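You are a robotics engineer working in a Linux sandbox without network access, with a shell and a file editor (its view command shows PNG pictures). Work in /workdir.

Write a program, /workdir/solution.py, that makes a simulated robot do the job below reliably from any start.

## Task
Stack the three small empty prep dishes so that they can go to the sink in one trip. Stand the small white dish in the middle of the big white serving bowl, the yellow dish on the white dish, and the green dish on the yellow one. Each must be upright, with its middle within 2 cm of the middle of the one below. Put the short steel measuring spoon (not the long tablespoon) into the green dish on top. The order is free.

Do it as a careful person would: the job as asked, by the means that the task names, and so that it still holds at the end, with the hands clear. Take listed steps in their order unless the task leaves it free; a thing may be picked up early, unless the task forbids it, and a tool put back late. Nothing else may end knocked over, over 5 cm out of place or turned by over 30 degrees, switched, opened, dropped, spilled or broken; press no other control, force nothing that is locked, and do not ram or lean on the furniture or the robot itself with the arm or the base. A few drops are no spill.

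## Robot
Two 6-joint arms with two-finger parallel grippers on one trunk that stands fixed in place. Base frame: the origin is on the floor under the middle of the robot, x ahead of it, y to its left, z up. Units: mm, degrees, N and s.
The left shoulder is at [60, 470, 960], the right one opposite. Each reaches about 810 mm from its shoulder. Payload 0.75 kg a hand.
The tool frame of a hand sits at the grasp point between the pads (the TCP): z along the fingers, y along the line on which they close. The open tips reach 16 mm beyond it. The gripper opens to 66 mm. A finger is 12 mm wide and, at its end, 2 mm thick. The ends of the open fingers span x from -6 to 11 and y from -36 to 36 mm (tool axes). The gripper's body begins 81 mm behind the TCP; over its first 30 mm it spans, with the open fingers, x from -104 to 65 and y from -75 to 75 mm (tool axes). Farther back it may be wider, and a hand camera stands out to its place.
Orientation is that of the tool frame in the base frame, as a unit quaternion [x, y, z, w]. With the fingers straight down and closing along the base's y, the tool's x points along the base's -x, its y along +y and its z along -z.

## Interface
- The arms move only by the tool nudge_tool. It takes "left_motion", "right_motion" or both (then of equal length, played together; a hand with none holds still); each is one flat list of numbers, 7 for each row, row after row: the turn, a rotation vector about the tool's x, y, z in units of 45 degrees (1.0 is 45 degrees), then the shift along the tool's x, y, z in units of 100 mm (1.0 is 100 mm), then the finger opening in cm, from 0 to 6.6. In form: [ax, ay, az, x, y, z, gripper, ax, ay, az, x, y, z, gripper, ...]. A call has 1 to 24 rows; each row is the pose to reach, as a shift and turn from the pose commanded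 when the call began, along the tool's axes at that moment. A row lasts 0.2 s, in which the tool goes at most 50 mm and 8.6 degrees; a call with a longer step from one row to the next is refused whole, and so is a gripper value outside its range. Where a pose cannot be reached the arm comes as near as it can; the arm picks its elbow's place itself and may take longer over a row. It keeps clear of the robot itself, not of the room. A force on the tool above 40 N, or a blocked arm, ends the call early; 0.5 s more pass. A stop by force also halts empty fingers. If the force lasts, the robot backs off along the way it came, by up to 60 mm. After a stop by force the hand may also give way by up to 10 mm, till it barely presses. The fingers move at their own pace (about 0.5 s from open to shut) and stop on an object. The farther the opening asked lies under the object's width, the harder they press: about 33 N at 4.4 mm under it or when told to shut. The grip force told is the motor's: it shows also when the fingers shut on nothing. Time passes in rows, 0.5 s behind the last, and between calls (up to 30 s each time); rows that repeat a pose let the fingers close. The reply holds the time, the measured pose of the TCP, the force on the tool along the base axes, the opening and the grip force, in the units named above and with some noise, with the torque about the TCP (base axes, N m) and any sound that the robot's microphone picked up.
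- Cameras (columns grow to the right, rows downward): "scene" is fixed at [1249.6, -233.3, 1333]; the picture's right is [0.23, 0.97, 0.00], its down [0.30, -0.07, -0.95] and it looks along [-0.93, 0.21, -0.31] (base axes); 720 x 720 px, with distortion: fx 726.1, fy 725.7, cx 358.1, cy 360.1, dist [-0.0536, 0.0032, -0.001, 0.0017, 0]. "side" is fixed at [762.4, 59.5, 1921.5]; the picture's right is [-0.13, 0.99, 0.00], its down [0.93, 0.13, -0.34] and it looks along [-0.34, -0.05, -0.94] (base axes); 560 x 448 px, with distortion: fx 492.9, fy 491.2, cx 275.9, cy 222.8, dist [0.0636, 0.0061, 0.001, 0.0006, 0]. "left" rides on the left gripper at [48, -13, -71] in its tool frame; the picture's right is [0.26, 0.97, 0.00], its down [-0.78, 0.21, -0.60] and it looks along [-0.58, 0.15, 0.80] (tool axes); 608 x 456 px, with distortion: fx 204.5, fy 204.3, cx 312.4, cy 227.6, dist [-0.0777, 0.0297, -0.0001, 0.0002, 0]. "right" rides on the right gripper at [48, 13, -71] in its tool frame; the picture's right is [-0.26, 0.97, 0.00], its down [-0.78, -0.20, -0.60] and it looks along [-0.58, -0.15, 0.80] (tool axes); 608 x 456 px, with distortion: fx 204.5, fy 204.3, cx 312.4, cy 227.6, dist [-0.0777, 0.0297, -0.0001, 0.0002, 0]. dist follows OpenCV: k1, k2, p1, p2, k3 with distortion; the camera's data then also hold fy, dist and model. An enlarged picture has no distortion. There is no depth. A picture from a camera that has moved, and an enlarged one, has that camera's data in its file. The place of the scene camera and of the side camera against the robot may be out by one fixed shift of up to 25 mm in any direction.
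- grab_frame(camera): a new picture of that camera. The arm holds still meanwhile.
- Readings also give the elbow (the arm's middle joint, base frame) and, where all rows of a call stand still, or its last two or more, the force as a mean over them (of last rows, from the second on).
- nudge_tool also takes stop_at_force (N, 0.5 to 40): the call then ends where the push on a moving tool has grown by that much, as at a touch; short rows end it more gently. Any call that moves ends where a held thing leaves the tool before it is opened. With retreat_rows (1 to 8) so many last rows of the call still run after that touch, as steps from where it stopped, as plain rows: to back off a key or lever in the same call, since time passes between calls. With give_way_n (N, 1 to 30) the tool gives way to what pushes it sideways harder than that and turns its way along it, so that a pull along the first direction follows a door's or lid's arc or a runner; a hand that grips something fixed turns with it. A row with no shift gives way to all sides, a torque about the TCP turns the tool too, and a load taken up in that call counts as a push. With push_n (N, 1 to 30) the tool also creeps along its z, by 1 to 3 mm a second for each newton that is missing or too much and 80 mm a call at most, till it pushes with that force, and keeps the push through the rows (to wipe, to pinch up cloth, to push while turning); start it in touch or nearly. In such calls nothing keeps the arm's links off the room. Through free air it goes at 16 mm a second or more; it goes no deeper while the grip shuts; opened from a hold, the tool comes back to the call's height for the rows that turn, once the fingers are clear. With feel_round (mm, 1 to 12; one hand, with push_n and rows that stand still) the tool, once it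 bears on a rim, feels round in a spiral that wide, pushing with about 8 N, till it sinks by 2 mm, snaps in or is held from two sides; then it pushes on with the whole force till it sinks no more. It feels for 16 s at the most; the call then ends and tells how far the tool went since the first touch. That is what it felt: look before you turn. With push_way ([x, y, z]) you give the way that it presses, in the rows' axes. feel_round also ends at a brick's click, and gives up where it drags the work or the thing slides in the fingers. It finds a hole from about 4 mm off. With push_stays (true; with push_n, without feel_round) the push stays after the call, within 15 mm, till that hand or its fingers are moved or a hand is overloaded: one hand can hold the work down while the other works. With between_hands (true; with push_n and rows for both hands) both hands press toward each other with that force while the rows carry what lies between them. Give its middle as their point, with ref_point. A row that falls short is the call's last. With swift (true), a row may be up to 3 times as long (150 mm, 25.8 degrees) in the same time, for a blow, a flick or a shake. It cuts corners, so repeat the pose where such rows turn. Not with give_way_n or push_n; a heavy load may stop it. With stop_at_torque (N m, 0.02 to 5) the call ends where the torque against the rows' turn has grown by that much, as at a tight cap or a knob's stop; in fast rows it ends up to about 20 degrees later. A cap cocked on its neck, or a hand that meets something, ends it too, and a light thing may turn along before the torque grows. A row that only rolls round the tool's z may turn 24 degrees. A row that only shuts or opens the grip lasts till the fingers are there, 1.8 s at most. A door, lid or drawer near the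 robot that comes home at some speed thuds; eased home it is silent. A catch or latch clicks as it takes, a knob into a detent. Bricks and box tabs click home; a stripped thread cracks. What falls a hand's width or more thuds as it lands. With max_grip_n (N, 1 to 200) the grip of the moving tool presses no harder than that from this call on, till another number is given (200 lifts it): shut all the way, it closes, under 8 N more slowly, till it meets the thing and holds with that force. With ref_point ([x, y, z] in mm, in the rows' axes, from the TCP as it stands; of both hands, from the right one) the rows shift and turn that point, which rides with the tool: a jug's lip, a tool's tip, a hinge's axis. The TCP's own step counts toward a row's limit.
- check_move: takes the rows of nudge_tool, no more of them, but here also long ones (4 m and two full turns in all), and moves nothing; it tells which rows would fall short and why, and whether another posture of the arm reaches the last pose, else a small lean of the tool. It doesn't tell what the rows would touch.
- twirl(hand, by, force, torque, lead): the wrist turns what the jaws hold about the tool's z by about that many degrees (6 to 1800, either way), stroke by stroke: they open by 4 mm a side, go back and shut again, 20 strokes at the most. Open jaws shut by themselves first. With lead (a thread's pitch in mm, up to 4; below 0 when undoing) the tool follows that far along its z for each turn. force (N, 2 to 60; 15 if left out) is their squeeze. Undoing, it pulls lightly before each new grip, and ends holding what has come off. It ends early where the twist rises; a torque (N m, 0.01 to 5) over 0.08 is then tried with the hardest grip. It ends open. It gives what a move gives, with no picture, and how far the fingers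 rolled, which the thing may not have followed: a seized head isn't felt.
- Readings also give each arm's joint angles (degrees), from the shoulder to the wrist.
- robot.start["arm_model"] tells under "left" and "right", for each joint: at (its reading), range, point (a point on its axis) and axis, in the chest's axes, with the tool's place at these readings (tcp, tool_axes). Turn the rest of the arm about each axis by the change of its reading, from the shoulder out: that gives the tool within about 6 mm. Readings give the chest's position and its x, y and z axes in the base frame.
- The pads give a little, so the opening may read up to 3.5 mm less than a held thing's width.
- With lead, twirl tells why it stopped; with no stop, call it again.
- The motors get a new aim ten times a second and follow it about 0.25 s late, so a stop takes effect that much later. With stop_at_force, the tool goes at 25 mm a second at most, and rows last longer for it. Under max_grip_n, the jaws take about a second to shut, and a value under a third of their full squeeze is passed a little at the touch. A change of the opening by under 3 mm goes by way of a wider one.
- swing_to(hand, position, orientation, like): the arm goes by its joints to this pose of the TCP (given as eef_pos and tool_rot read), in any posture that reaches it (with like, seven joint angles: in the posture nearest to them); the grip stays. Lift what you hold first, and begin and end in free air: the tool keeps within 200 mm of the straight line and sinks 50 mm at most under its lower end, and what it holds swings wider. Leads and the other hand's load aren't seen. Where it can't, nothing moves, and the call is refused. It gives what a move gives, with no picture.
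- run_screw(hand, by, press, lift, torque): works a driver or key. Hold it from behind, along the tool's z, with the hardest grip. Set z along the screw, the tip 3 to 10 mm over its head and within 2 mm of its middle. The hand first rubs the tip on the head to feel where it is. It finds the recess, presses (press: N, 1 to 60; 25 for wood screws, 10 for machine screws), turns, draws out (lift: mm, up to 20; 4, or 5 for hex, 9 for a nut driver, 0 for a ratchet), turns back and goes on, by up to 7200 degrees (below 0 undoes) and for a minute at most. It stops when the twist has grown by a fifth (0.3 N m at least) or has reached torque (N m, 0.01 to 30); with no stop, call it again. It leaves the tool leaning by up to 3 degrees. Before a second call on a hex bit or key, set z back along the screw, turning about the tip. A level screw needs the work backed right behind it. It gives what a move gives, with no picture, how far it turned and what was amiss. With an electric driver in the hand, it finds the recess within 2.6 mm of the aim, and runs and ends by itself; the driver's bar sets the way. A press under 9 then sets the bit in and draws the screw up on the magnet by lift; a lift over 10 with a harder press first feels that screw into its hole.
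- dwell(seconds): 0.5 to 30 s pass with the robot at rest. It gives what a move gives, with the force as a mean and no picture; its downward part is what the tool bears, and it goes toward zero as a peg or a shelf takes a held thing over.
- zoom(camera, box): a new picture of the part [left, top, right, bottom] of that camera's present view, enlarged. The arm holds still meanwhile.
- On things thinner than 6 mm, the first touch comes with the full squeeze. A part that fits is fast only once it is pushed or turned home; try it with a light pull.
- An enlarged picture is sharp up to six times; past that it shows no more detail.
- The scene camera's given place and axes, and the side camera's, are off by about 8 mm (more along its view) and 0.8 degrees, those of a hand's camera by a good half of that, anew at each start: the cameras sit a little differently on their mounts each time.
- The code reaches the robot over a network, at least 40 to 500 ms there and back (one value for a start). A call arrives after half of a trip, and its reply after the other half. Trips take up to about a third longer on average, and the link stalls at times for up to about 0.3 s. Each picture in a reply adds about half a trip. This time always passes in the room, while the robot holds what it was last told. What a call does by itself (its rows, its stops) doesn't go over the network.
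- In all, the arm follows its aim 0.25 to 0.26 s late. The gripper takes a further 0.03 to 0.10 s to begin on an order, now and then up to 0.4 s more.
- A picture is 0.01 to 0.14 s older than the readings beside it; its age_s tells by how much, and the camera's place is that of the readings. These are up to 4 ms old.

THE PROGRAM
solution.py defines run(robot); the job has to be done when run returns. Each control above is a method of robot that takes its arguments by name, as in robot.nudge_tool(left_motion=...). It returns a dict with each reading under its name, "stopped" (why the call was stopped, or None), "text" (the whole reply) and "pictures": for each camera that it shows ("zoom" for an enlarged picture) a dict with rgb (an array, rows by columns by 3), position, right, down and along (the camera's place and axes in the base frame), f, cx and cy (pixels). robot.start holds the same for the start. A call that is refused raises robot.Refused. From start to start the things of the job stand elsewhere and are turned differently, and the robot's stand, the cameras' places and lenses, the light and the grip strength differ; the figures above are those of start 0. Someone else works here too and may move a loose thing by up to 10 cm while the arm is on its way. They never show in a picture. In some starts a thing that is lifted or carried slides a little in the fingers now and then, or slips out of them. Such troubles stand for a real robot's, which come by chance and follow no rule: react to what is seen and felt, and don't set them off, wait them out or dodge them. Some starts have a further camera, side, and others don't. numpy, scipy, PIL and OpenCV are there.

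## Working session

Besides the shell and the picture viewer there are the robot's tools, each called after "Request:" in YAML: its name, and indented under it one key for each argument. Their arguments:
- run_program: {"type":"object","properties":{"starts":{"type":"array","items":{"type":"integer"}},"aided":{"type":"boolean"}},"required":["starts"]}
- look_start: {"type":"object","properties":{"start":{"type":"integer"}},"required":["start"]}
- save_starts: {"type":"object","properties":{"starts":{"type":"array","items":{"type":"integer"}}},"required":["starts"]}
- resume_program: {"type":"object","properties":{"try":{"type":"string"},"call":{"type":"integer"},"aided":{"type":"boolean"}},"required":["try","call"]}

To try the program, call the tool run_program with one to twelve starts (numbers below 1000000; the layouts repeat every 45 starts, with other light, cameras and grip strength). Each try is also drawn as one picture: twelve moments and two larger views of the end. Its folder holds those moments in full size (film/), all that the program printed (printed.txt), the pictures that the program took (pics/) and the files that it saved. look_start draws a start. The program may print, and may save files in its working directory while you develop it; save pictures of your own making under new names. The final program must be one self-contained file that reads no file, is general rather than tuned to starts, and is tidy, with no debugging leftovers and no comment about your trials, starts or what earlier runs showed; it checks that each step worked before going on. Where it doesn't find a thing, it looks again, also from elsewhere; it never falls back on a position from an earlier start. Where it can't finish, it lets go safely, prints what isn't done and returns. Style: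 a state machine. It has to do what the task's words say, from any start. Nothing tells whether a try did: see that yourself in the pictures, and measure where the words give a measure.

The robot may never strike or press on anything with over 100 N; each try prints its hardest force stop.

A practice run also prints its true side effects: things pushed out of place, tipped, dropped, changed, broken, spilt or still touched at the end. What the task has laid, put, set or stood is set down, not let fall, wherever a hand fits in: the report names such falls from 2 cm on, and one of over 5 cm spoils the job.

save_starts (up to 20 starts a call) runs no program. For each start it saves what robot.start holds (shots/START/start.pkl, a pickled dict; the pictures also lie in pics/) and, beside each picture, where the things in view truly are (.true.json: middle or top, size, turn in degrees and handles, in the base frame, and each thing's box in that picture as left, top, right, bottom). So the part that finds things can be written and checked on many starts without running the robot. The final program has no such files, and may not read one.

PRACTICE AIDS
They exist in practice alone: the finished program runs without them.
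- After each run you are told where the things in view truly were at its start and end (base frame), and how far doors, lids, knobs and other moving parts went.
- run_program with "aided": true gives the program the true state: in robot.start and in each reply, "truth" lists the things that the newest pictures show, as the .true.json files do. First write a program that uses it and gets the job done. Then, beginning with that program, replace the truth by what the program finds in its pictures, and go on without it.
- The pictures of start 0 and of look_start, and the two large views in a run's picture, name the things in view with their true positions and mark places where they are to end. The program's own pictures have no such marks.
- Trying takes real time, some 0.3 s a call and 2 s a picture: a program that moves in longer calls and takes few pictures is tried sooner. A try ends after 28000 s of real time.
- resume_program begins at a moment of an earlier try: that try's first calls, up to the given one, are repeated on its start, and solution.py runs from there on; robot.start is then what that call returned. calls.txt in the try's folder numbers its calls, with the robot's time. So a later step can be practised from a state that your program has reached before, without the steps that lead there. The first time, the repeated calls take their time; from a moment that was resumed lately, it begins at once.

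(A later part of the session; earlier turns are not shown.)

```bash
cd /workdir; cat src/f_job.py
```

```text
# --------------------------------------------------------------------------------------------- job

ORDER = DISHES + ("spoon",)
SUPPORT = dict(zip(ORDER, ("bowl",) + DISHES))
RESTING_LEVEL = {"bowl": COUNTER + BOWL_HEIGHT, "spoon": COUNTER, **dict.fromkeys(DISHES, COUNTER + DISH_HEIGHT)}
# Places of the left hand, mirrored for the right: position, bearing and tilt.
LOOKOUTS = (([290, 290, 1250], -15, 15), ([380, 170, 1200], -35, 25), ([330, 430, 1250], 5, 20), ([250, 220, 1230], -40, 0))
PARKING = ([270, 440, 1240], 0, 10)
GOOD_FIT = 0.45
HOVER = 40.0
MAX_PICKS, MAX_STEPS = 7, 160


class State(Enum):
    SURVEY = auto()
    INSPECT = auto()
    LOCATE = auto()
    PLAN = auto()
    PULL_BOWL = auto()
    APPROACH = auto()
    GRASP = auto()
    CARRY = auto()
    SET_DOWN = auto()
    RECOVER = auto()
    FINISH = auto()


def tool_pose(position, heading, tilt):
    return shift(np.array(position, float)) @ turn(UP, heading) @ turn(LEFT, 180 - tilt)


def around(pose, radius):
    return tuple((middle - radius, middle + radius) for middle in place(pose)[:2])


class Job:
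    """The state machine. Each state is the method of its name and returns the next state."""

    def __init__(self, robot):
        self.robot = robot
        self.arms = {hand: Arm(robot, hand) for hand in HANDS}
        self.arm = self.arms["left"]
        self.mounts, self.tints = {}, {}  # per camera: how far it sits off, how it shows the counter
        self.things, self.clutter = {}, Clutter()
        self.planner = Planner(self.arms, self.things, self.clutter)
        self.stack = {}  # the poses, in the bowl's frame, of what has been seen to be in its place
        self.name = None  # the thing in work
        self.origin = None  # where it was picked up
        self.grip = None  # the tool's pose in that thing's frame
        self.stopover = None  # where it is to be set down on the counter, if it cannot go straight to the stack
        self.berth = None  # the pose in which it is to be let go, in its support's frame
        self.holding = self.delivered = self.bowl_pulled = False
        self.picks = dict.fromkeys(ORDER, 0)

    def run(self):
        state = State.SURVEY
        for _ in range(MAX_STEPS):
            try:
                state = getattr(self, state.name.lower())()
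            except (Stopped, self.robot.Refused) as trouble:
                print(f"{state.name}: {trouble}")
                self.holding &= "left the tool" not in str(trouble)
                state = State.RECOVER
            if state is State.FINISH:
                break
        self.finish()

    # ---- seeing

    def look(self, camera=None, box=None):
        """A new view; a hand's camera is set right by where it shows the fingertips."""
        camera = camera or self.arm.hand
        reply = self.robot.zoom(camera=camera, box=box) if box else self.robot.grab_frame(camera=camera)
        picture = reply["pictures"]["zoom" if box else camera]
        view = View(picture)
        if camera in HANDS:
            arm = self.arms[camera]
            best = self.mounts.get(camera, Sighting(np.eye(4), 0, 0))
            if not box and arm.opening > WIDE_OPEN - 2 and best.quality < 0.9:
                tips = fingertips(view, arm.reading, arm.opening)
                if tips.quality > max(best.quality, 0.6):
                    best = self.mounts[camera] = Sighting(relative(tips.pose, arm.reading), tips.quality, tips.score)
            view = View(picture, arm.pose @ best.pose @ np.linalg.inv(arm.reading), arm)
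            view.cover_fingers(arm.pose, arm.opening)
        if camera not in self.tints:
            self.tints[camera] = counter_colour(view)
        view.counter = self.tints[camera]
        return view

    def find(self, view, name, area=WORK_AREA):
        """Search a view for a thing on the counter and note its pose."""
        if name == "spoon":
            seen = find_spoon(view, area)
        else:
            seen = search(view, name, RESTING_LEVEL[name], 10 if view.arm else 20, area)
        return seen and self.note(view, name, seen)

    def measure(self, view, name, millimetres=10.0, degrees=4.0):
        """Measure a thing afresh near where it is known to be."""
        if name == "spoon":
            return self.find(view, name, around(self.things[name], 110))
        seen = track(view, name, self.things[name], millimetres, degrees)
        return self.note(view, name, seen) if seen.quality > GOOD_FIT else None

    def note(self, view, name, seen):
        """Take in a sighting. What stands on the counter is upright, and so tells how the arm misreads its pose."""
        if name != "spoon" and lean(seen.pose) < 10:
            in_bowl = name != "bowl" and "bowl" in self.things and apart(seen.pose, self.things["bowl"]) < 100
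            if view.arm and not in_bowl and abs(seen.pose[2, 3] - RESTING_LEVEL[name]) < 25:
                change = view.arm.calibrate(seen, RESTING_LEVEL[name])
                view.camera, seen.pose = change @ view.camera, change @ seen.pose
            seen.pose = moved(seen.pose, np.r_[0, 0, 0, righting(seen.pose)])
        self.put(name, seen.pose)
        return seen

    def put(self, name, pose):
        self.things[name] = pose
        if name == "bowl":
            self.things.update({stacked: pose @ local for stacked, local in self.stack.items()})

    def seek(self, name):
        """Look for a thing from one place after another."""
        for lookout in LOOKOUTS:
            for hand in sorted(HANDS, key=lambda hand: hand != self.arm.hand):
                self.use(hand)
                self.go_to(lookout)
                if self.find(self.look(), name):
                    return True
        if self.find(self.look("scene"), name):
            return True
        print(f"The {name} is not to be seen.")
        return False

    # ---- moving

    def headroom(self, tool):
        """How far the tool must rise from this pose to pass over everything, with what it holds."""
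        points = [BODY[self.arm.hand], FINGERS]
        if self.holding:
            points.append(apply(np.linalg.inv(self.grip), shape_points(self.name)))
        tops = [pose[2, 3] + 40 * (name == "spoon") for name, pose in self.things.items() if name != self.name or not self.holding]
        return max(tops + [COUNTER + BOWL_HEIGHT]) + 20 - apply(tool, np.vstack(points))[:, 2].min()

    def above(self, tool, at_least=0.0):
        return self.arm.raised(tool, max(self.headroom(tool), at_least))

    def rise(self):
        height = self.headroom(self.arm.pose)
        if height > 3:
            self.arm.line(*self.arm.raised(self.arm.pose, np.linspace(0, height + 3, 5)[1:]))

    def travel(self, goal, jaws=None):
        self.rise()
        self.arm.jaws = self.arm.jaws if jaws is None else jaws
        self.arm.swing(goal)

    def go_to(self, station):
        (x, y, z), heading, tilt = station
        side = SIDE[self.arm.hand]
        self.travel(self.arm.within_reach(tool_pose([x, y * side, z], heading * side, tilt)), WIDE_OPEN)

    def go_to_vantage(self, pose, height, aside=0.0):
        """Point the open fingers at a thing from so high above it, as steeply as the arm can."""
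        for tilt in range(15, 61, 3):
            tool = tool_pose(place(pose), bearing(place(pose) - self.arm.shoulder) + aside, tilt)
            tool = tool @ shift(-UP * height / np.cos(np.radians(tilt)))
            if norm(self.arm.wrist(tool)) < STRETCH - 25:
                break
        self.travel(self.above(tool), WIDE_OPEN)

    def use(self, hand):
        """Work with this hand from now on, the other one out of its way."""
        if hand != self.arm.hand:
            self.go_to(PARKING)
            self.arm = self.arms[hand]

    def hand_for(self, pose):
        """The nearer hand, or the one at work if it is not much farther."""
        return min(HANDS, key=lambda hand: norm(place(pose) - SHOULDER[hand]) - 90 * (hand == self.arm.hand))

    def touch_counter(self, tool):
        """Lower the fingertips till they touch the counter."""
        self.arm.line(self.arm.raised(tool, 24.0), self.arm.raised(tool, 12.0), pace=8)
        for _ in range(3):
            self.arm.feel(shift(-9 * UP) @ tool)
            if self.arm.pose[2, 3] < tool[2, 3] + 8:
                break

    def grips_something(self):
        return 1.8 < self.arm.opening < 16

    def let_go(self):
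        """Open and withdraw: from a dish upward, from the spoon backward, lest a finger under it lift it."""
        self.arm.grip(APPROACH_OPENING if self.name != "spoon" else 22.0)
        self.holding = False
        pose = self.arm.pose
        self.arm.line(pose @ shift(-30 * UP) if self.name == "spoon" else self.arm.raised(pose, 30.0), pace=10)
        self.rise()

    # ---- planning

    def goals(self):
        """The poses in which the thing in work may be let go next."""
        if self.stopover is not None:
            return stances(self.name, self.stopover)
        return berths(self.name, self.things[SUPPORT[self.name]], SUPPORT[self.name])

    def plan_stopover(self, goals):
        """A free spot on the counter that one grip reaches and another goes on from."""
        name, best = self.name, (UNFIT, None, None, None)
        spots = self.clutter.free_spots(80 if name == "spoon" else 60) * FLAT + RESTING_LEVEL[name] * UP
        others = [(pose, 200 if other == "bowl" else 130) for other, pose in self.things.items() if other != name]
        spots = spots[np.all([norm((spots - place(pose)) * FLAT) > room for pose, room in others], 0)]
        for _ in range(8):
            if not len(spots):
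                break
            spot = spots[np.max([norm(spots - SHOULDER[hand]) for hand in HANDS], 0).argmin()]
            spots = spots[norm(spots - spot) > 50]
            for heading in range(0, 360, 60) if name == "spoon" else [0]:
                resting = shift(spot) @ turn(UP, heading)
                onward = self.planner.transfer(name, resting, goals)[0]
                if onward < best[0]:
                    cost, *plan = self.planner.transfer(name, self.things[name], stances(name, resting))
                    if onward + cost < best[0]:
                        best, self.stopover = (onward + cost, *plan), resting
        return best

    # ---- states

    def survey(self):
        """Look over the counter with each hand and note what is where."""
        best = {}
        for hand in reversed(HANDS):
            self.arm = self.arms[hand]
            self.go_to(LOOKOUTS[0])
            view = self.look()
            for name in ("bowl",) + ORDER:
                seen = self.find(view, name)
                if seen and seen.score > best.get(name, (0, None))[0]:
                    best[name] = seen.score, seen.pose
            self.clutter.add(view)
            if hand == "right":
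                self.go_to(PARKING)
        self.things.update({name: pose for name, (_, pose) in best.items()})
        return State.INSPECT

    def inspect(self):
        """Look into the bowl, check what was put there last, and choose what is next."""
        if "bowl" not in self.things and not self.seek("bowl"):
            return State.FINISH
        self.use(self.hand_for(self.things["bowl"]))
        for aside in (0, 25, -25):
            self.go_to_vantage(self.things["bowl"], 190, aside)
            view = self.look()
            if not (self.measure(view, "bowl", 15) or self.find(view, "bowl")):
                del self.things["bowl"]
                return State.INSPECT
            self.clutter.add(view)
            if not self.delivered or self.check_delivery(view):
                break
        self.delivered = False
        self.name = next((name for name in ORDER if name not in self.stack), None)
        return State.LOCATE if self.name else State.FINISH

    def check_delivery(self, view):
        """Find the thing just let go over the stack; it counts as done if it stands as it should."""
        name, support = self.name, self.things[SUPPORT[self.name]]
        self.things[name] = support @ self.berth
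        if name != "spoon":
            if not self.measure(view, name, 8, 5):
                return False
            off = relative(support @ shift(self.berth[2, 3] * UP), self.things[name])
            if norm(place(off) * FLAT) > 13 or abs(off[2, 3]) > 14 or lean(off) > 9:
                return True
        self.stack[name] = relative(self.things["bowl"], self.things[name])
        return True

    def locate(self):
        """Take a close look at the thing to be fetched."""
        name = self.name
        if name not in self.things and not self.seek(name):
            return State.FINISH
        self.use(self.hand_for(self.things[name]))
        self.go_to_vantage(self.things[name], 170)
        view = self.look()
        found = self.measure(view, name, 15) or self.find(view, name)
        self.clutter.add(view)
        if found:
            return State.PLAN
        del self.things[name]
        return State.LOCATE

    def plan(self):
        """Choose hand and grip: straight to the stack, else by a stopover, else with the bowl drawn nearer."""
        self.stopover = None
        goals = self.goals()
        _, hand, self.grip, pick = self.planner.transfer(self.name, self.things[self.name], goals)
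        if hand is None:
            _, hand, self.grip, pick = self.plan_stopover(goals)
        if hand is None:
            if not self.stack and not self.bowl_pulled:
                return State.PULL_BOWL
            print(f"No way is free to bring the {self.name} to its place.")
            return State.FINISH
        self.use(hand)
        self.things[self.name] = pick @ np.linalg.inv(self.grip)
        return State.APPROACH

    def pull_bowl(self):
        """Pinch the bowl's rim and slide it a little toward the nearer arm."""
        self.bowl_pulled = True
        bowl = shift(place(self.things["bowl"]))
        self.use(min(HANDS, key=lambda hand: norm(place(bowl) - SHOULDER[hand])))
        arm = self.arm
        facing = bowl @ turn(UP, bearing(arm.shoulder - place(bowl)) + np.arange(-40, 41, 10))
        others = {name: pose for name, pose in self.things.items() if name != "bowl"}
        room = clearance(apply(facing @ shift(BOWL_PULL * AHEAD), BOWL_POINTS), others)
        costs = 4 * squeeze(room, 4, 20) + (np.arange(-40, 41, 10) / 20) ** 2
        options = [(*self.planner.cheapest(arm, "bowl", grip, facing, costs), grip) for grip in BOWL_GRIPS]
        tool, _, grip = min(options, key=lambda option: option[1])
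        if tool is None:
            return State.PLAN
        self.things["bowl"] = tool @ np.linalg.inv(grip)
        self.travel(self.above(tool, 60), 40.0)
        before = self.things["bowl"]
        if self.measure(self.look(), "bowl", 8, 2) and apart(before, self.things["bowl"]) < 20:
            tool = self.things["bowl"] @ grip
            arm.settle(arm.raised(tool, HOVER))
            arm.settle(tool)
            arm.grip(0.0)
            if self.grips_something():
                pull = shift(BOWL_PULL * self.things["bowl"][:3, 0] * FLAT)
                arm.line(pull @ arm.pose, pace=4, touching=True)
                self.put("bowl", pull @ self.things["bowl"])
            self.let_go()
        else:
            self.bowl_pulled = False
        return State.INSPECT

    def approach(self):
        """Come down on the thing, measuring it anew on the way, till the fingers straddle it."""
        arm, name = self.arm, self.name
        planned = self.things[name]
        self.travel(self.above(planned @ self.grip), APPROACH_OPENING)
        for height in (HOVER + 35, HOVER) if name == "spoon" else (HOVER + 35, HOVER, 0.0):
            overlook = shift(AHEAD * 20 * (name == "spoon"))
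            arm.settle(arm.raised(self.things[name] @ overlook @ self.grip, height), 4.0 if height else 2.5)
            before = self.things[name]
            if not self.measure(self.look(), name, 8) and height <= HOVER:
                return State.LOCATE
            if apart(planned, self.things[name]) > 25 or (height == 0 and apart(before, self.things[name]) > 9):
                return State.LOCATE
            if name == "spoon":
                self.things[name] = self.things[name] @ turn(AHEAD, -np.degrees(np.arctan2(*self.things[name][2, 1:3])))
        if name == "spoon":
            self.touch_counter(self.things[name] @ self.grip)
        return State.GRASP

    def grasp(self):
        """Shut the fingers and lift; the opening tells whether the thing came along."""
        self.picks[self.name] += 1
        if self.picks[self.name] > MAX_PICKS:
            print(f"The {self.name} cannot be held.")
            return State.FINISH
        self.origin = self.things[self.name]
        self.arm.grip(0.0)
        if not self.grips_something() and self.name != "spoon":
            self.let_go()
            return State.LOCATE
        self.holding = True
        self.arm.line(self.arm.raised(self.arm.pose, 25.0), pace=7)
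        return State.CARRY if self.feel_and_see(self.look()) else State.RECOVER

    def feel_and_see(self, view):
        """Check that the thing is still held, and measure how."""
        if not self.grips_something() and self.name != "spoon":
            return False
        if self.name != "spoon":
            seen = track(view, self.name, self.arm.pose @ np.linalg.inv(self.grip), 6, 6)
            if seen.quality > GOOD_FIT:
                self.grip = relative(seen.pose, self.arm.pose)
        self.things[self.name] = self.arm.pose @ np.linalg.inv(self.grip)
        view.cover(apply(self.things[self.name], shape_points(self.name)))
        return True

    def carry(self):
        """Bring the thing over its place, and see that the place is where it was."""
        tool, _ = self.planner.cheapest(self.arm, self.name, self.grip, *self.goals(), limit=np.inf)
        goal = tool @ np.linalg.inv(self.grip)
        if self.stopover is not None:
            self.berth = goal
            self.travel(self.above(tool, HOVER))
            return State.SET_DOWN
        support = SUPPORT[self.name]
        self.berth = relative(self.things[support], goal)
        over = self.above(tool, 70)
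        self.travel(shift(-60 * unit(self.arm.wrist(over) * FLAT)) @ over)
        view, before = self.look(), self.things["bowl"]
        if not self.feel_and_see(view):
            return State.RECOVER
        if not (self.measure(view, "bowl", 10, 3) or self.find(view, "bowl")):
            print("bowl not seen")
        return State.CARRY if apart(before, self.things["bowl"]) > 20 else State.SET_DOWN

    def set_down(self):
        """Lower the thing onto its support, measuring both once more, and let go when it stands."""
        arm, name = self.arm, self.name
        support = SUPPORT[name] if self.stopover is None else None

        def goal():
            return (self.things[support] @ self.berth if support else self.berth) @ self.grip

        near = 45.0 if name == "spoon" else 22.0
        arm.line(self.above(goal(), near), arm.raised(goal(), near), pace=12)
        view = self.look()
        if not self.feel_and_see(view):
            return State.RECOVER
        if support:
            self.measure(view, support, 4, 2)
        arm.settle(arm.raised(goal(), near - 8), pace=5)
        arm.line(arm.raised(goal(), 6.0), pace=6)
        arm.line(shift(-3 * UP) @ goal(), pace=3, touching=True)
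        self.things[name] = goal() @ np.linalg.inv(self.grip)
        self.let_go()
        self.delivered = support is not None
        return State.INSPECT if support else State.LOCATE

    def recover(self):
        """After a stop or a lost hold: go on with what is still held, else look for it again."""
        self.arm.send([self.arm.command] * 2)
        if self.holding and (self.grips_something() or self.name == "spoon"):
            return State.CARRY
        self.let_go()
        return State.INSPECT

    def finish(self):
        self.go_to(PARKING)
        missing = [name for name in ORDER if name not in self.stack]
        print("Not in place: " + ", ".join(missing) if missing else "The dishes are stacked and the spoon is in the green one.")


def run(robot):
    Job(robot).run()
```

```bash
cd /workdir; cat dev/hook.py dev/env.py dev/build.sh dev/o.sh dev/exp_truthspoon.py dev/tplan.py dev/sub.py dev/tsp.py; ls runs; ls runs/011_start0 runs/011_start0/pics | head -80; ls shots | head; ls shots/0 shots/0/pics
```

```text
# ======== dev hook
import pickle, time, traceback
NAMES={'serving bowl':'bowl','dish of diced onion':'white','dish of chopped cilantro':'yellow','dish of lime juice':'green','steel measuring spoon':'spoon'}
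np.set_printoptions(suppress=True,precision=1,linewidth=220)
class Spy:
    def __init__(s,robot):
        s.r=robot; s.start=robot.start; s.Refused=robot.Refused; s.log=[]; s.T={}; s.n=0; s.job=None; s.state=''; s.out=open('out.txt','w'); s.upd(robot.start); s.t=0
    def upd(s,r):
        for t in r.get('truth',[]):
            if t['name'] in NAMES and 'centre' in t: s.T[NAMES[t['name']]]=t
    def tp(s,k):
        t=s.T[k]; return shift(np.array(t['centre'],float)+UP*{'bowl':50,'spoon':-9}.get(k,23))@turn(UP,t['yaw'] if k=='spoon' else 0)
    def say(s,*a): print(s.n,*a,file=s.out,flush=True)
    def __getattr__(s,name):
        def f(**kw):
            r=getattr(s.r,name)(**kw); s.n+=1; s.upd(r); j=s.job; s.t=r.get('time_s',s.t)
            s.log.append(dict(n=s.n,call=name,kw=kw,state=s.state,name=j.name,hand=j.arm.hand,holding=j.holding,grip=j.grip,things=dict(j.things),mounts={k:v.pose for k,v in j.mounts.items()},tints=dict(j.tints),mis={h:a.misreading.copy() for h,a in j.arms.items()},berth=j.berth,T=dict(s.T),r={k:v for k,v in r.items() if k not in('pictures','truth')}))
            if r.get('stopped') or 'thud' in r['text']: s.say('  TEXT',(r.get('stopped') or '')[:90],r.get(j.arm.hand+'_eef_pos'),r.get(j.arm.hand+'_contact_force'),[l for l in r['text'].split('\n') if 'ound' in l or 'thud' in l])
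            return r
        return f
def run(robot):
    spy=Spy(robot); job=spy.job=Job(spy); moves=[]
    def wrap_state(st):
        f=getattr(job,st.name.lower())
        def g():
            spy.state=st.name; nx=f(); k=job.name; a=job.arm; x=''
            if k in spy.T: x='%s tilt %s'%(spy.T[k]['centre'],spy.T[k]['tilt'])
            if st is State.PLAN and job.grip is not None: x+=' tilt %.0f tip %s stop %s'%(180-lean(job.grip),apply(job.grip,FINGERTIP[None])[0],None if job.stopover is None else place(job.stopover))
            spy.say('t%.0f'%spy.t,st.name,k,a.hand,'->',nx and nx.name,'open',a.opening,x); return nx
        setattr(job,st.name.lower(),g)
    for st in State: wrap_state(st)
    def wrap_see(nm):
        f=getattr(job,nm)
        def g(view,name,*a,**k):
            r=f(view,name,*a,**k)
            spy.say('   ',nm,name,'MISS' if not r else 'q%.2f s%.2f err %s tilt %s'%(r.quality,r.score,place(r.pose)-place(spy.tp(name)) if name in spy.T else place(r.pose),np.degrees(r.pose[:2,2]) if name!='spoon' else (round(bearing(r.pose[:3,0])),round(np.degrees(np.arctan2(*r.pose[2,1:3]))),spy.T.get('spoon',{}).get('yaw'),spy.T.get('spoon',{}).get('tilt'))),'' if not(r and view.arm) else view.arm.misreading[2:5]*[1,57.3,57.3]); return r
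        setattr(job,nm,g)
    wrap_see('find'); wrap_see('measure')
    fs=job.feel_and_see
    def g(view):
        r=fs(view); k=job.name; spy.say('    held',r,'open',job.arm.opening,'tip',apply(job.grip,FINGERTIP[None])[0],'tilt %.0f'%(180-lean(job.grip)),'err',place(job.things[k])-place(spy.tp(k)) if k in spy.T else '',np.degrees(job.things[k][:2,2]),spy.T.get(k,{}).get('tilt')); return r
    job.feel_and_see=g
    for a in job.arms.values():
        def mk(a,f):
            def g(path,touching=False,**o):
                p0=a.pose; f(path,touching,**o); moves.append(dict(n=spy.n,h=a.hand,state=spy.state,touch=touching,p0=p0,want=pose_for(a.hand,path[-1])[0],pose=a.pose,cmd=a.command,model=a.model.copy(),path=np.array(path)))
            return g
        a.follow=mk(a,a.follow)
    try: MAIN(job,spy)
    except Exception: print(traceback.format_exc()[-900:])
    pickle.dump((spy.log,moves),open('log.pkl','wb'))

def MAIN(job,spy): job.run()
import sys,time,pickle,json,glob,os;sys.path.insert(0,'/workdir/dev')
from lay import layout
from mont import mont,lab
for f in sorted(glob.glob('/workdir/src/[a-e]_*.py')): exec(compile(open(f).read(),f,'exec'))
np.set_printoptions(suppress=True,precision=1,linewidth=220)
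def tpose(k,t):
    c=np.array(t['centre'],float); return shift(c+UP*{'bowl':50,'spoon':-9}.get(k,23))@turn(UP,t['yaw'] if k=='spoon' else 0)
def poses(s): return {k:tpose(k,t) for k,t in layout(s).items()}
def start(s): return pickle.load(open(f'/workdir/shots/{s}/start.pkl','rb'))
def rpose(r,h):
    p=shift(np.array(r[h+'_eef_pos'],float)); p[:3,:3]=Rotation.from_quat(r[h+'_tool_rot']).as_matrix(); return p
def canvas(v,z=1,g=.75): return cv2.resize((255*(np.clip(v.rgb[...,::-1],0,255)/255)**g).astype(np.uint8),None,fx=z,fy=z,interpolation=cv2.INTER_CUBIC)
def dots(im,v,pose,edges,z=1):
    if len(edges)==0: return im
    a,o,c=edge_offsets(v,pose,edges,2)
    for u,oo,cc in zip(v.project(apply(pose,edges[:,:3])),o,c): cv2.circle(im,tuple(np.round((u+.5)*z-.5).astype(int)),1+(z>2),(255,0,0) if abs(oo)<1 and cc>.4 else (0,0,255),-1)
    return im
def show(im,v,name,pose,z=1):
    e=outline(name,place(relative(pose,v.camera))); return dots(im,v,pose,e[v.sees(apply(pose,e[:,:3]))],z)
def runlog(run):
    d=glob.glob(f'/workdir/runs/{run}*')[0]; L,M=pickle.load(open(d+'/log.pkl','rb'))
    fs=iter(sorted((f for f in glob.glob(d+'/pics/*.png') if '/000_' not in f),key=lambda f:int(os.path.basename(f).split('_')[0])))
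    for e in L:
        e['dir']=d
        if e['call'] in('grab_frame','zoom'): e['file']=next(fs)
    return L,M
def picture(e):
    f=e['file']; p=json.load(open(f[:-3]+'json')); p['rgb']=cv2.imread(f)[...,::-1]; return p
def logview(e):
    p=picture(e); h=e['kw']['camera']; L=e
    if h not in HANDS: return View(p)
    cam=View(p).camera; return p,h
def rect(v,c,half=90,step=.5,z=8):
    g=np.stack(np.broadcast_arrays(*np.ogrid[c[0]-half:c[0]+half:step,c[1]-half:c[1]+half:step],910.+z),-1); return v.sample(v.rgb,v.project(g))
def oldview(e,skew=(0,0,0),dz=0,L=None):
    """view of a log entry of the old runs, with a given misreading"""
    p=picture(e); h=e['kw']['camera']
    if h not in HANDS: v=View(p); v.counter=counter_colour(v); return v
    r=[x for x in L[:e['n']] if h+'_eef_pos' in x['r']][-1]['r']; T=rpose(r,h)
    m=next((x['mounts'][h] for x in L[e['n']:] if h in x['mounts']),np.eye(4))
    A=moved(T,np.r_[0,0,dz,np.radians(skew)])
    v=View(p,A@m@np.linalg.inv(T)); v.cover_fingers(A,r[h+'_opening']); v.tool=A
    v.counter=next((x['tints'][h] for x in L[e['n']:] if h in x['tints']),v.counter); return v
def lview(L,n,after=False):
    """view of log entry n, with the calibration of that time (or after it)"""
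    e=L[n-1]; p=picture(e); h=e['kw']['camera']
    if h not in HANDS: v=View(p); v.counter=counter_colour(v); return v
    r=[x for x in L[:n] if h+'_eef_pos' in x['r']][-1]['r']; T=rpose(r,h)
    m=next((x['mounts'][h] for x in L[n:] if h in x['mounts']),np.eye(4))
    A=moved(T,(L[min(n,len(L)-1)] if after else e)['mis'][h])
    v=View(p,A@m@np.linalg.inv(T)); v.cover_fingers(A,r[h+'_opening']); v.tool=A; v.opening=r[h+'_opening']
    v.counter=next((x['tints'][h] for x in L[n:] if h in x['tints']),v.counter); return v
def showspoon(im,v,P,z=1,col=(255,0,0)):
    pts=np.vstack([SPOON_HEAD+SPOON_HEAD_AXES*AROUND[::4,:3,0],along_handle(np.arange(-62.,27,6))])
    for u in v.project(apply(P,pts)): cv2.circle(im,tuple(np.round((u+.5)*z-.5).astype(int)),1,col,-1)
    return im
cd /workdir; cat src/[a-f]_*.py > solution.py
if [ "$1" = dev ]; then cat dev/hook.py >> solution.py; [ -n "$2" ] && cat dev/$2.py >> solution.py; fi
python -c "import solution"
cut -c1-185 /workdir/runs/$1/out.txt | sed 's/stopped in row/row/; s/tilt \[ *-*0\. *-*0\.\]//; s/the force on the tool passed its limit at 40 N (the readings/FORCE/; s/measure/m/; s/  */ /g' | sed -n "${2:-1,400}p"
def MAIN(job,spy):
    real=job.find
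    def box(view,c):
        p=view.project(c+np.array([[x,y,5] for x in (-85,85) for y in (-85,85)])); h,w=view.depth.shape
        lo=np.clip(p.min(0),0,[w-20,h-20]); hi=np.clip(p.max(0),20,[w,h]); return [int(v) for v in (*lo,*np.maximum(hi,lo+20))]
    def find(view,name,*a):
        if name!='spoon': return real(view,name,*a)
        if not view.arm: return None
        P=spy.tp('spoon'); r=find_spoon(view,*a)
        if r and apart(r.pose,P)>60 and spy.state=='SURVEY': job.look(view.arm.hand,box(view,place(r.pose)))
        if view.arm.hand=='right' and spy.state in('SURVEY','LOCATE'): job.look('right',box(view,place(P)))
        job.put('spoon',P); return Sighting(P,1,1)
    job.find=find
    job.run()
exec(open('/workdir/dev/env.py').read())
class R: start=start(0)
arms={h:Arm(R,h) for h in HANDS}
names=sys.argv[1].split(',')
for s in range(45):
    T=poses(s); out=[]; t0=time.time()
    class C: under=staticmethod(lambda p:0)
    pl=Planner(arms,T,C); sup='bowl'
    for name in DISHES+('spoon',):
        if name in names:
            goals=berths(name,T[sup],sup); cost,hand,grip,pick=pl.transfer(name,T[name],goals)
            if hand:
                tool,_=pl.cheapest(arms[hand],name,grip,*goals); P=tool@np.linalg.inv(grip)
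                out.append('%s %s c%.1f tilt%.0f'%(name[0],hand[0],cost,180-lean(grip))+(' put lean%.0f pitch%.0f ylean%.0f'%(180-lean(tool),-np.degrees(np.arcsin(P[2,0])),np.degrees(np.arcsin(tool[2,1]))) if name=='spoon' else ''))
            else: out.append(name[0]+' NONE')
        if name!='spoon': T[name]=T[sup]@shift(UP*(46 if sup!='bowl' else -46)); sup=name
    print('%2d %-52s %.1fs'%(s,' '.join(out),time.time()-t0),end=' | ' if s%3<2 else '\n')
def sub(f,*pairs):
    f='/workdir/'+f; s=open(f).read()
    for a,b in zip(pairs[::2],pairs[1::2]):
        assert a in s,(f,a); s=s.replace(a,b)
    open(f,'w').write(s)
def between(f,a,b,new):
    f='/workdir/'+f; s=open(f).read(); i=s.index(a); j=s.index(b,i+1) if b else len(s)
    open(f,'w').write(s[:i]+new+s[j:])
exec(open('/workdir/dev/env.py').read()); exec(open('/workdir/dev/sp.py').read())
cam=sys.argv[1]; ims=[]; t0=time.time(); out=[]
for s in range(0,60):
    S=start(s); v=View(S['pictures'][cam]); P=poses(s)['spoon']
    if cam in HANDS: v.cover_fingers(rpose(S,cam),66)
    v.counter=counter_colour(v)
    vis=v.sees(apply(P,SPOON_POINTS)).mean()
    r=find_spoon(v); H=apply(P,SPOON_HEAD[None])[0]
    good=[(st,q) for st,q in (r.all if r else []) if norm(st[:2]-H[:2])<45]; bad=[(st,q) for st,q in (r.all if r else []) if norm(st[:2]-H[:2])>=45]
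    dy=(good[0][0][2]-bearing(P[:3,0])+180)%360-180 if good else 0
    out.append('%2d v%.1f %s bad %s'%(s,vis,'q%.2f dyaw%4.0f r%4.0f'%(good[0][1],dy,good[0][0][3]) if good else '-'*20,'%.2f@%d,%d'%(bad[0][1],*bad[0][0][:2]) if bad else '-'))
for i in range(0,60,3): print(' | '.join('%-48s'%o for o in out[i:i+3]))
print((time.time()-t0)/60)
004_start0
005_start0
006_start0
007_start0
008_start1
009_start1
010_start0
010_start14
010_start5
011_start0
011_start10
011_start22
011_start32
011_start6
011_start7
runs/011_start0:
calls.txt
film
film.png
log.pkl
out.txt
pics
printed.txt
solution.py

runs/011_start0/pics:
000_left.json
000_left.png
000_right.json
000_right.png
000_scene.json
000_scene.png
000_side.json
000_side.png
002_right.json
002_right.png
003_zoom.json
003_zoom.png
008_left.json
008_left.png
009_zoom.json
009_zoom.png
012_left.json
012_left.png
014_left.json
014_left.png
018_left.json
018_left.png
020_left.json
020_left.png
022_left.json
022_left.png
026_left.json
026_left.png
030_left.json
030_left.png
032_left.json
032_left.png
045_left.json
045_left.png
047_left.json
047_left.png
052_left.json
052_left.png
057_left.json
057_left.png
060_left.json
060_left.png
064_left.json
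064_left.png
071_left.json
071_left.png
074_left.json
074_left.png
084_left.json
084_left.png
088_right.json
088_right.png
091_right.json
091_right.png
093_right.json
093_right.png
096_right.json
096_right.png
099_right.json
099_right.png
103_right.json
103_right.png
105_right.json
105_right.png
117_right.json
117_right.png
119_right.json
119_right.png
120_zoom.json
0
1
10
11
12
13
14
15
16
17
shots/0:
pics
start.pkl

shots/0/pics:
000_left.json
000_left.png
000_left.true.json
000_right.json
000_right.png
000_right.true.json
000_scene.json
000_scene.png
000_scene.true.json
000_side.json
000_side.png
000_side.true.json
```

View /workdir/runs/011_start0/film.png

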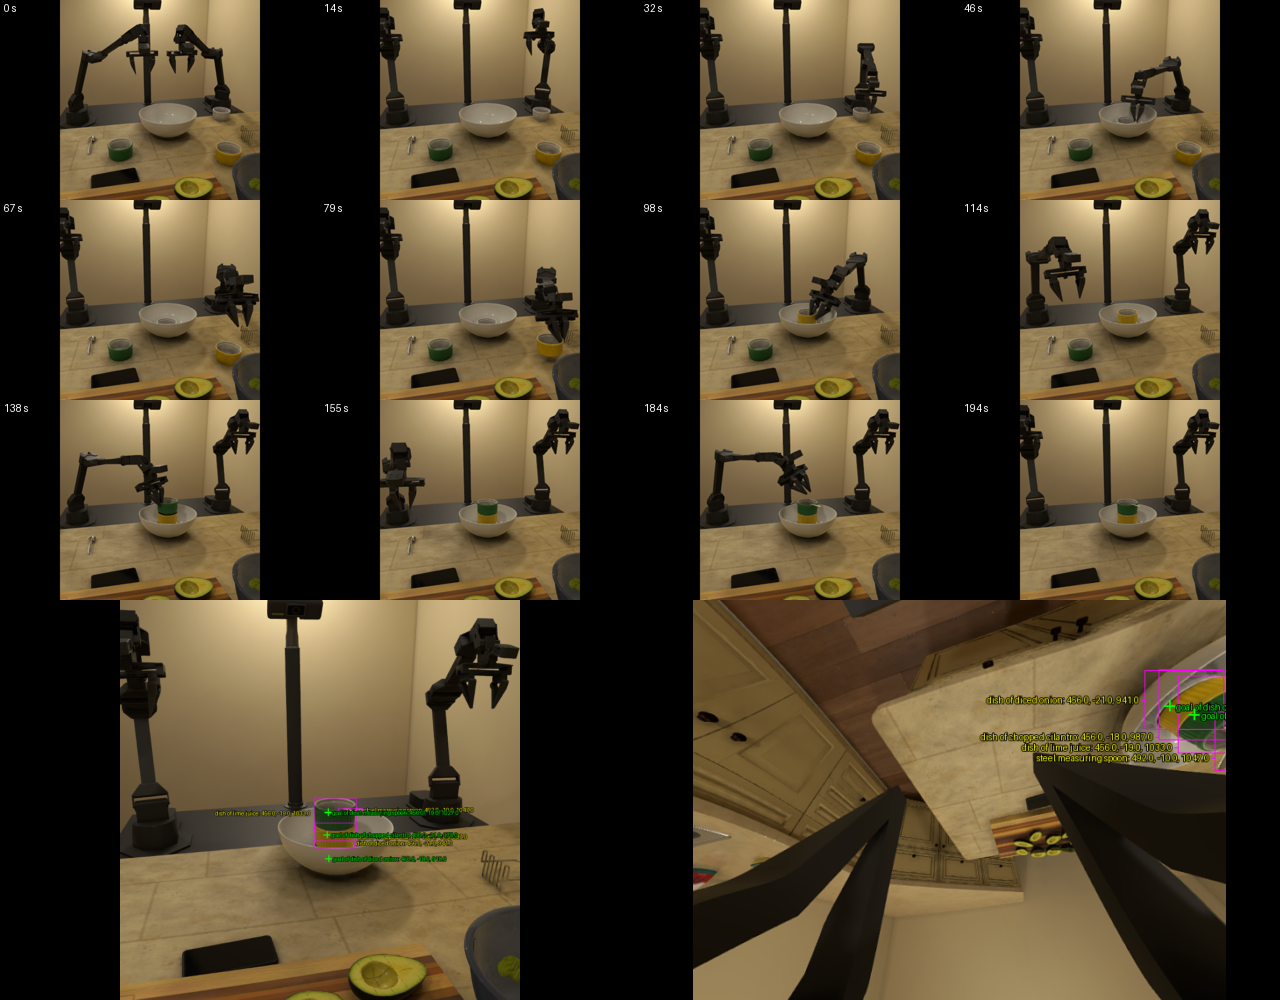

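```bash
cd /workdir; sh dev/o.sh 011_start0; cat dev/lay.py dev/mont.py; cat shots/0/pics/000_side.true.json | head -c 2500
```

```text
2 find bowl q0.85 s0.64 err [-1.5 -0.3 0.9] [-0.3 1.8 0.5]
2 find white MISS 
2 find yellow MISS 
2 find green q0.70 s0.60 err [-5.3 0.8 -0.3] [0.6 1.9 1.3]
6 find bowl q0.91 s0.43 err [-9.9 -3.4 3.9] [-1. 0.8 0.5]
6 find white q0.95 s0.83 err [-8. -4.5 1.7] [-4.3 0.5 1. ]
6 find yellow q0.84 s0.73 err [-10.7 -10.6 -4.2] [-3.8 0.5 0.9]
6 find green MISS 
7 t14 SURVEY None left -> INSPECT open 66.0 
9 m bowl q0.90 s0.76 err [-4.2 -2.5 0.4] [-4.8 0.5 0.3]
9 t19 INSPECT white left -> LOCATE open 66.0 [354.0, 303.0, 933.0] tilt 0
11 m white q0.95 s0.86 err [-5. -1.7 0.4] [-5.1 0.6 0.6]
11 t23 LOCATE white left -> PLAN open 66.0 [354.0, 303.0, 933.0] tilt 0
11 t23 PLAN white left -> APPROACH open 66.0 [354.0, 303.0, 933.0] tilt 0 tilt 25 tip [ 3.5 42. -15. ] stop None
14 m white q0.87 s0.77 err [-3.2 1.4 -0.2] [-4.5 0.9 0.5]
16 m white q0.85 s0.76 err [-2.9 1.3 -0.3] [-4.2 1. 0.6]
18 m white q0.75 s0.67 err [-2.4 1.3 -0.3] [-3.9 1. 0.6]
18 t30 APPROACH white left -> GRASP open 29.9 [354.0, 303.0, 933.0] tilt 0
21 held True open 4.1 tip [ 3.4 40.5 -13.3] tilt 25 err [-2.9 -0.2 -0.4] [-1. -2.1] 2
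21 t34 GRASP white left -> CARRY open 4.1 [356.0, 306.0, 954.0] tilt 2
24 held True open 4.1 tip [ 3.8 40.7 -12.8] tilt 25 err [-4.3 -0.1 -0.4] [ 0.3 -1. ] 2
24 m bowl q0.86 s0.57 err [-7.4 -1.7 0.1] [-3.3 0.7 0.7]
24 t41 CARRY white left -> SET_DOWN open 4.1 [411.0, 40.0, 1047.0] tilt 2
26 held True open 4.1 tip [ 3.8 40.4 -13.4] tilt 25 err [-4.1 0.4 0.1] [ 0.5 -1. ] 2
26 m bowl MISS 
34 t56 SET_DOWN white left -> INSPECT open 30.3 [456.0, -21.0, 941.0] tilt 0
36 m bowl q0.92 s0.77 err [-4.3 -1.8 0.4] [-3.7 0.6 0.2]
36 m white q0.79 s0.71 err [-6.5 0.8 3. ] [-3.7 0.6 0.2]
36 t60 INSPECT yellow left -> LOCATE open 66.0 [704.0, 138.0, 933.0] tilt 0
38 m yellow q0.89 s0.81 err [-5.8 0.2 -0.1] [-3.1 0.9 0.9]
38 t63 LOCATE yellow left -> PLAN open 66.0 [704.0, 138.0, 933.0] tilt 0
38 t63 PLAN yellow left -> APPROACH open 66.0 [704.0, 138.0, 933.0] tilt 0 tilt 46 tip [ 9.3 42. -18. ] stop None
42 m yellow q0.90 s0.77 err [-4.2 1.2 -0.1] [-2.7 0.9 0.9]
46 m yellow q0.84 s0.74 err [-4.2 1. 0.1] [-2.9 0.8 0.8]
49 m yellow q0.84 s0.71 err [-3.2 0.3 -0.9] [-2.5 0.6 0.6]
49 t75 APPROACH yellow left -> GRASP open 29.9 [703.0, 139.0, 933.0] tilt 0
52 held True open 7.1 tip [ 11.8 39.6 -16.8] tilt 44 err [-4.6 -0.4 -0.1] [-2.7 -2.2] 4
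52 t78 GRASP yellow left -> CARRY open 7.1 [701.0, 143.0, 965.0] tilt 4
54 TEXT row 4 (left hand): FORCE [672.6, 186.9, 1071.7] [-28.2, 15.7, -12.9] []
55 t83 RECOVER yellow left -> CARRY open 7.1 [665.0, 149.0, 1047.0] tilt 3
58 held True open 7.1 tip [ 11.7 39.8 -16.7] tilt 44 err [-2. 1.2 1.4] [-0.8 -1.1] 1
58 m bowl q0.97 s0.65 err [-2.6 0.6 0.4] [-3.5 0.7 0.6]
58 t88 CARRY yellow left -> SET_DOWN open 7.1 [407.0, 20.0, 1060.0] tilt 1
60 held True open 7.1 tip [ 11.8 39.7 -16.8] tilt 44 err [-1.6 2.2 0.2] [-0.3 0.2] 1
60 m white q0.46 s0.31 err [-2.8 4.4 3.1] [-3.5 0.7 0.6]
66 t101 SET_DOWN yellow left -> INSPECT open 29.9 [456.0, -18.0, 987.0] tilt 0
68 m bowl q0.90 s0.76 err [-3.8 -1.8 0.5] [-4. 0.6 0.2]
68 m yellow q0.72 s0.66 err [-5.1 0. 0.5] [-4. 0.6 0.2]
68 t104 INSPECT green left -> LOCATE open 66.0 [592.0, -230.0, 933.0] tilt 0
71 m green q0.75 s0.68 err [-4.3 -0.7 0.2] [0.1 1.9 1.3]
71 t114 LOCATE green right -> PLAN open 66.0 [592.0, -230.0, 933.0] tilt 0
71 t114 PLAN green right -> APPROACH open 66.0 [592.0, -230.0, 933.0] tilt 0 tilt 34 tip [ 6.1 -42. -18. ] stop None
74 m green q0.69 s0.58 err [-3.1 0.5 0.1] [0.1 2.2 1.2]
76 m green q0.62 s0.53 err [-2.6 1.5 -0. ] [-0.2 2.5 0.9]
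78 m green q0.79 s0.62 err [-2.4 1.9 -0.1] [-0.1 2.4 0.6]
78 t122 APPROACH green right -> GRASP open 29.9 [592.0, -230.0, 933.0] tilt 0
81 held True open 5.8 tip [ 5.8 -40.4 -19.2] tilt 32 err [-3.6 3.1 0.2] [-2.8 3.3] 5
81 t125 GRASP green right -> CARRY open 5.8 [593.0, -231.0, 944.0] tilt 5
84 held True open 5.8 tip [ 5.3 -40.5 -17.9] tilt 33 err [0.1 0.2 0.6] [-0.4 1.6] 2
84 m bowl q0.91 s0.54 err [-0.5 1.4 2.1] [-0.6 2.4 0.8]
84 t131 CARRY green right -> SET_DOWN open 5.8 [411.0, -63.0, 1106.0] tilt 2
86 held True open 5.8 tip [ 5.2 -41. -18.2] tilt 33 err [-0.3 0.8 0.4] [-0.1 0.3] 1
86 m yellow q0.73 s0.52 err [-0.5 -0.1 0.6] [-0.6 2.4 0.8]
94 t144 SET_DOWN green right -> INSPECT open 29.6 [456.0, -19.0, 1033.0] tilt 0
96 m bowl q0.94 s0.78 err [1.2 2.2 0.1] [-1.2 2.4 1.2]
96 m green q0.69 s0.63 err [ 0.5 2. -1.4] [-1.2 2.4 1.2]
96 t147 INSPECT spoon right -> LOCATE open 65.6 [504.0, -345.0, 919.0] tilt 0
99 m spoon q1.00 s1.00 err [0. 0. 0.] tilt (178, 0, 178.0, 0) [-1.2 2.4 1.2]
99 t151 LOCATE spoon right -> PLAN open 65.6 [504.0, -345.0, 919.0] tilt 0
99 t151 PLAN spoon right -> APPROACH open 65.6 [504.0, -345.0, 919.0] tilt 0 tilt 0 tip [-27. -0. 0.] stop None
102 m spoon q1.00 s1.00 err [0. 0. 0.] tilt (178, 0, 178.0, 0) [-1.2 2.4 1.2]
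104 m spoon q1.00 s1.00 err [0. 0. 0.] tilt (178, 0, 178.0, 0) [-1.2 2.4 1.2]
106 TEXT row 9 (right hand): the force on the tool changed by as much as was asked; the [534.5, -345.6, 926.6] [-4.9, -0.7, -3.0] []
106 t164 APPROACH spoon right -> GRASP open 29.9 [504.0, -345.0, 919.0] tilt 0
109 held True open 7.8 tip [-27. -0. 0.] tilt 0 err [-0.9 0.2 -2. ] [0.5 0.2] 2
109 t167 GRASP spoon right -> CARRY open 7.8 [506.0, -345.0, 952.0] tilt 2
112 held True open 7.8 tip [-27. -0. 0.] tilt 0 err [ 4.9 6.8 -1.4] [-31.2 -31.5] 50
112 m bowl q0.93 s0.63 err [ 1. 3.1 -0.2] [0.4 2.6 1.4]
112 t174 CARRY spoon right -> SET_DOWN open 7.8 [436.0, -56.0, 1143.0] tilt 50
114 held True open 7.8 tip [-27. -0. 0.] tilt 0 err [4.9 8.1 0.6] [-30.6 -32.2] 50
114 m green MISS 
120 t185 SET_DOWN spoon right -> INSPECT open 21.8 [492.0, -10.0, 1047.0] tilt 24
123 m bowl q0.94 s0.78 err [0. 2. 0.3] [-0.3 2.4 1.6]
123 t190 INSPECT None right -> FINISH open 66.0 
124 t194 FINISH None right -> None open 66.0 
import json,glob,numpy as np
def layout(s):
    th={}
    for f in glob.glob(f'/workdir/shots/{s}/pics/*.true.json'):
        for t in json.load(open(f))['things']:
            if 'centre' in t: th[t['name']]=t
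    return {k:th[n] for n,k in (('serving bowl','bowl'),('dish of diced onion','white'),('dish of chopped cilantro','yellow'),('dish of lime juice','green'),('steel measuring spoon','spoon'))}
if __name__=='__main__':
  for s in range(45):
    L=layout(s); d=lambda k,y:int(np.hypot(L[k]['centre'][0]-60,L[k]['centre'][1]-y))
    b=np.array(L['bowl']['centre'][:2])
    print(s,'bowl L/R',d('bowl',470),d('bowl',-470),'W',d('white',470),d('white',-470),'Y',d('yellow',470),d('yellow',-470),'G',d('green',470),d('green',-470),'s',d('spoon',-470),'| to bowl',[int(np.linalg.norm(np.array(L[k]['centre'][:2])-b)) for k in ('white','yellow','green','spoon')])
import sys,cv2,numpy as np,os
def mont(ims,cols,w=None):
    ims=[i for i in ims if i is not None]
    h0=max(i.shape[0] for i in ims);w0=max(i.shape[1] for i in ims)
    rows=(len(ims)+cols-1)//cols
    M=np.zeros((rows*h0,cols*w0,3),np.uint8)
    for k,i in enumerate(ims):
        M[k//cols*h0:k//cols*h0+i.shape[0],k%cols*w0:k%cols*w0+i.shape[1]]=i
    if w: M=cv2.resize(M,None,fx=w/M.shape[1],fy=w/M.shape[1],interpolation=cv2.INTER_AREA)
    return M
def lab(i,t):
    i=i.copy();cv2.putText(i,str(t),(5,22),0,0.7,(0,0,0),4);cv2.putText(i,str(t),(5,22),0,0.7,(0,255,255),2);return i
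{"time_s": 0.0, "things": [{"name": "dish of diced onion", "centre": [354.0, 303.0, 933.0], "size": [90.0, 88.0, 46.0], "yaw": 103.0, "tilt": 0, "foot_top_z": [910.0, 956.0], "box": [392, 190, 441, 237]}, {"name": "serving bowl", "top": [460.0, -18.0, 918.0], "size": [88.0, 88.0], "yaw": -90.0}, {"name": "dish of chopped cilantro", "centre": [704.0, 138.0, 933.0], "size": [90.0, 88.0, 46.0], "yaw": -153.0, "tilt": 0, "foot_top_z": [910.0, 956.0], "box": [295, 351, 345, 404]}, {"name": "dish of lime juice", "centre": [592.0, -230.0, 933.0], "size": [90.0, 88.0, 46.0], "yaw": -88.0, "tilt": 0, "foot_top_z": [910.0, 956.0], "box": [112, 267, 163, 316]}, {"name": "steel measuring spoon", "centre": [504.0, -345.0, 919.0], "size": [125.0, 30.0, 19.0], "yaw": 178.0, "tilt": 0, "foot_top_z": [910.0, 929.0], "box": [85, 216, 108, 276]}, {"name": "serving bowl", "centre": [460.0, -18.0, 960.0], "size": [250.0, 246.0, 100.0], "yaw": -90.0, "tilt": 0, "foot_top_z": [910.0, 1010.0], "box": [188, 171, 319, 295]}]}
```

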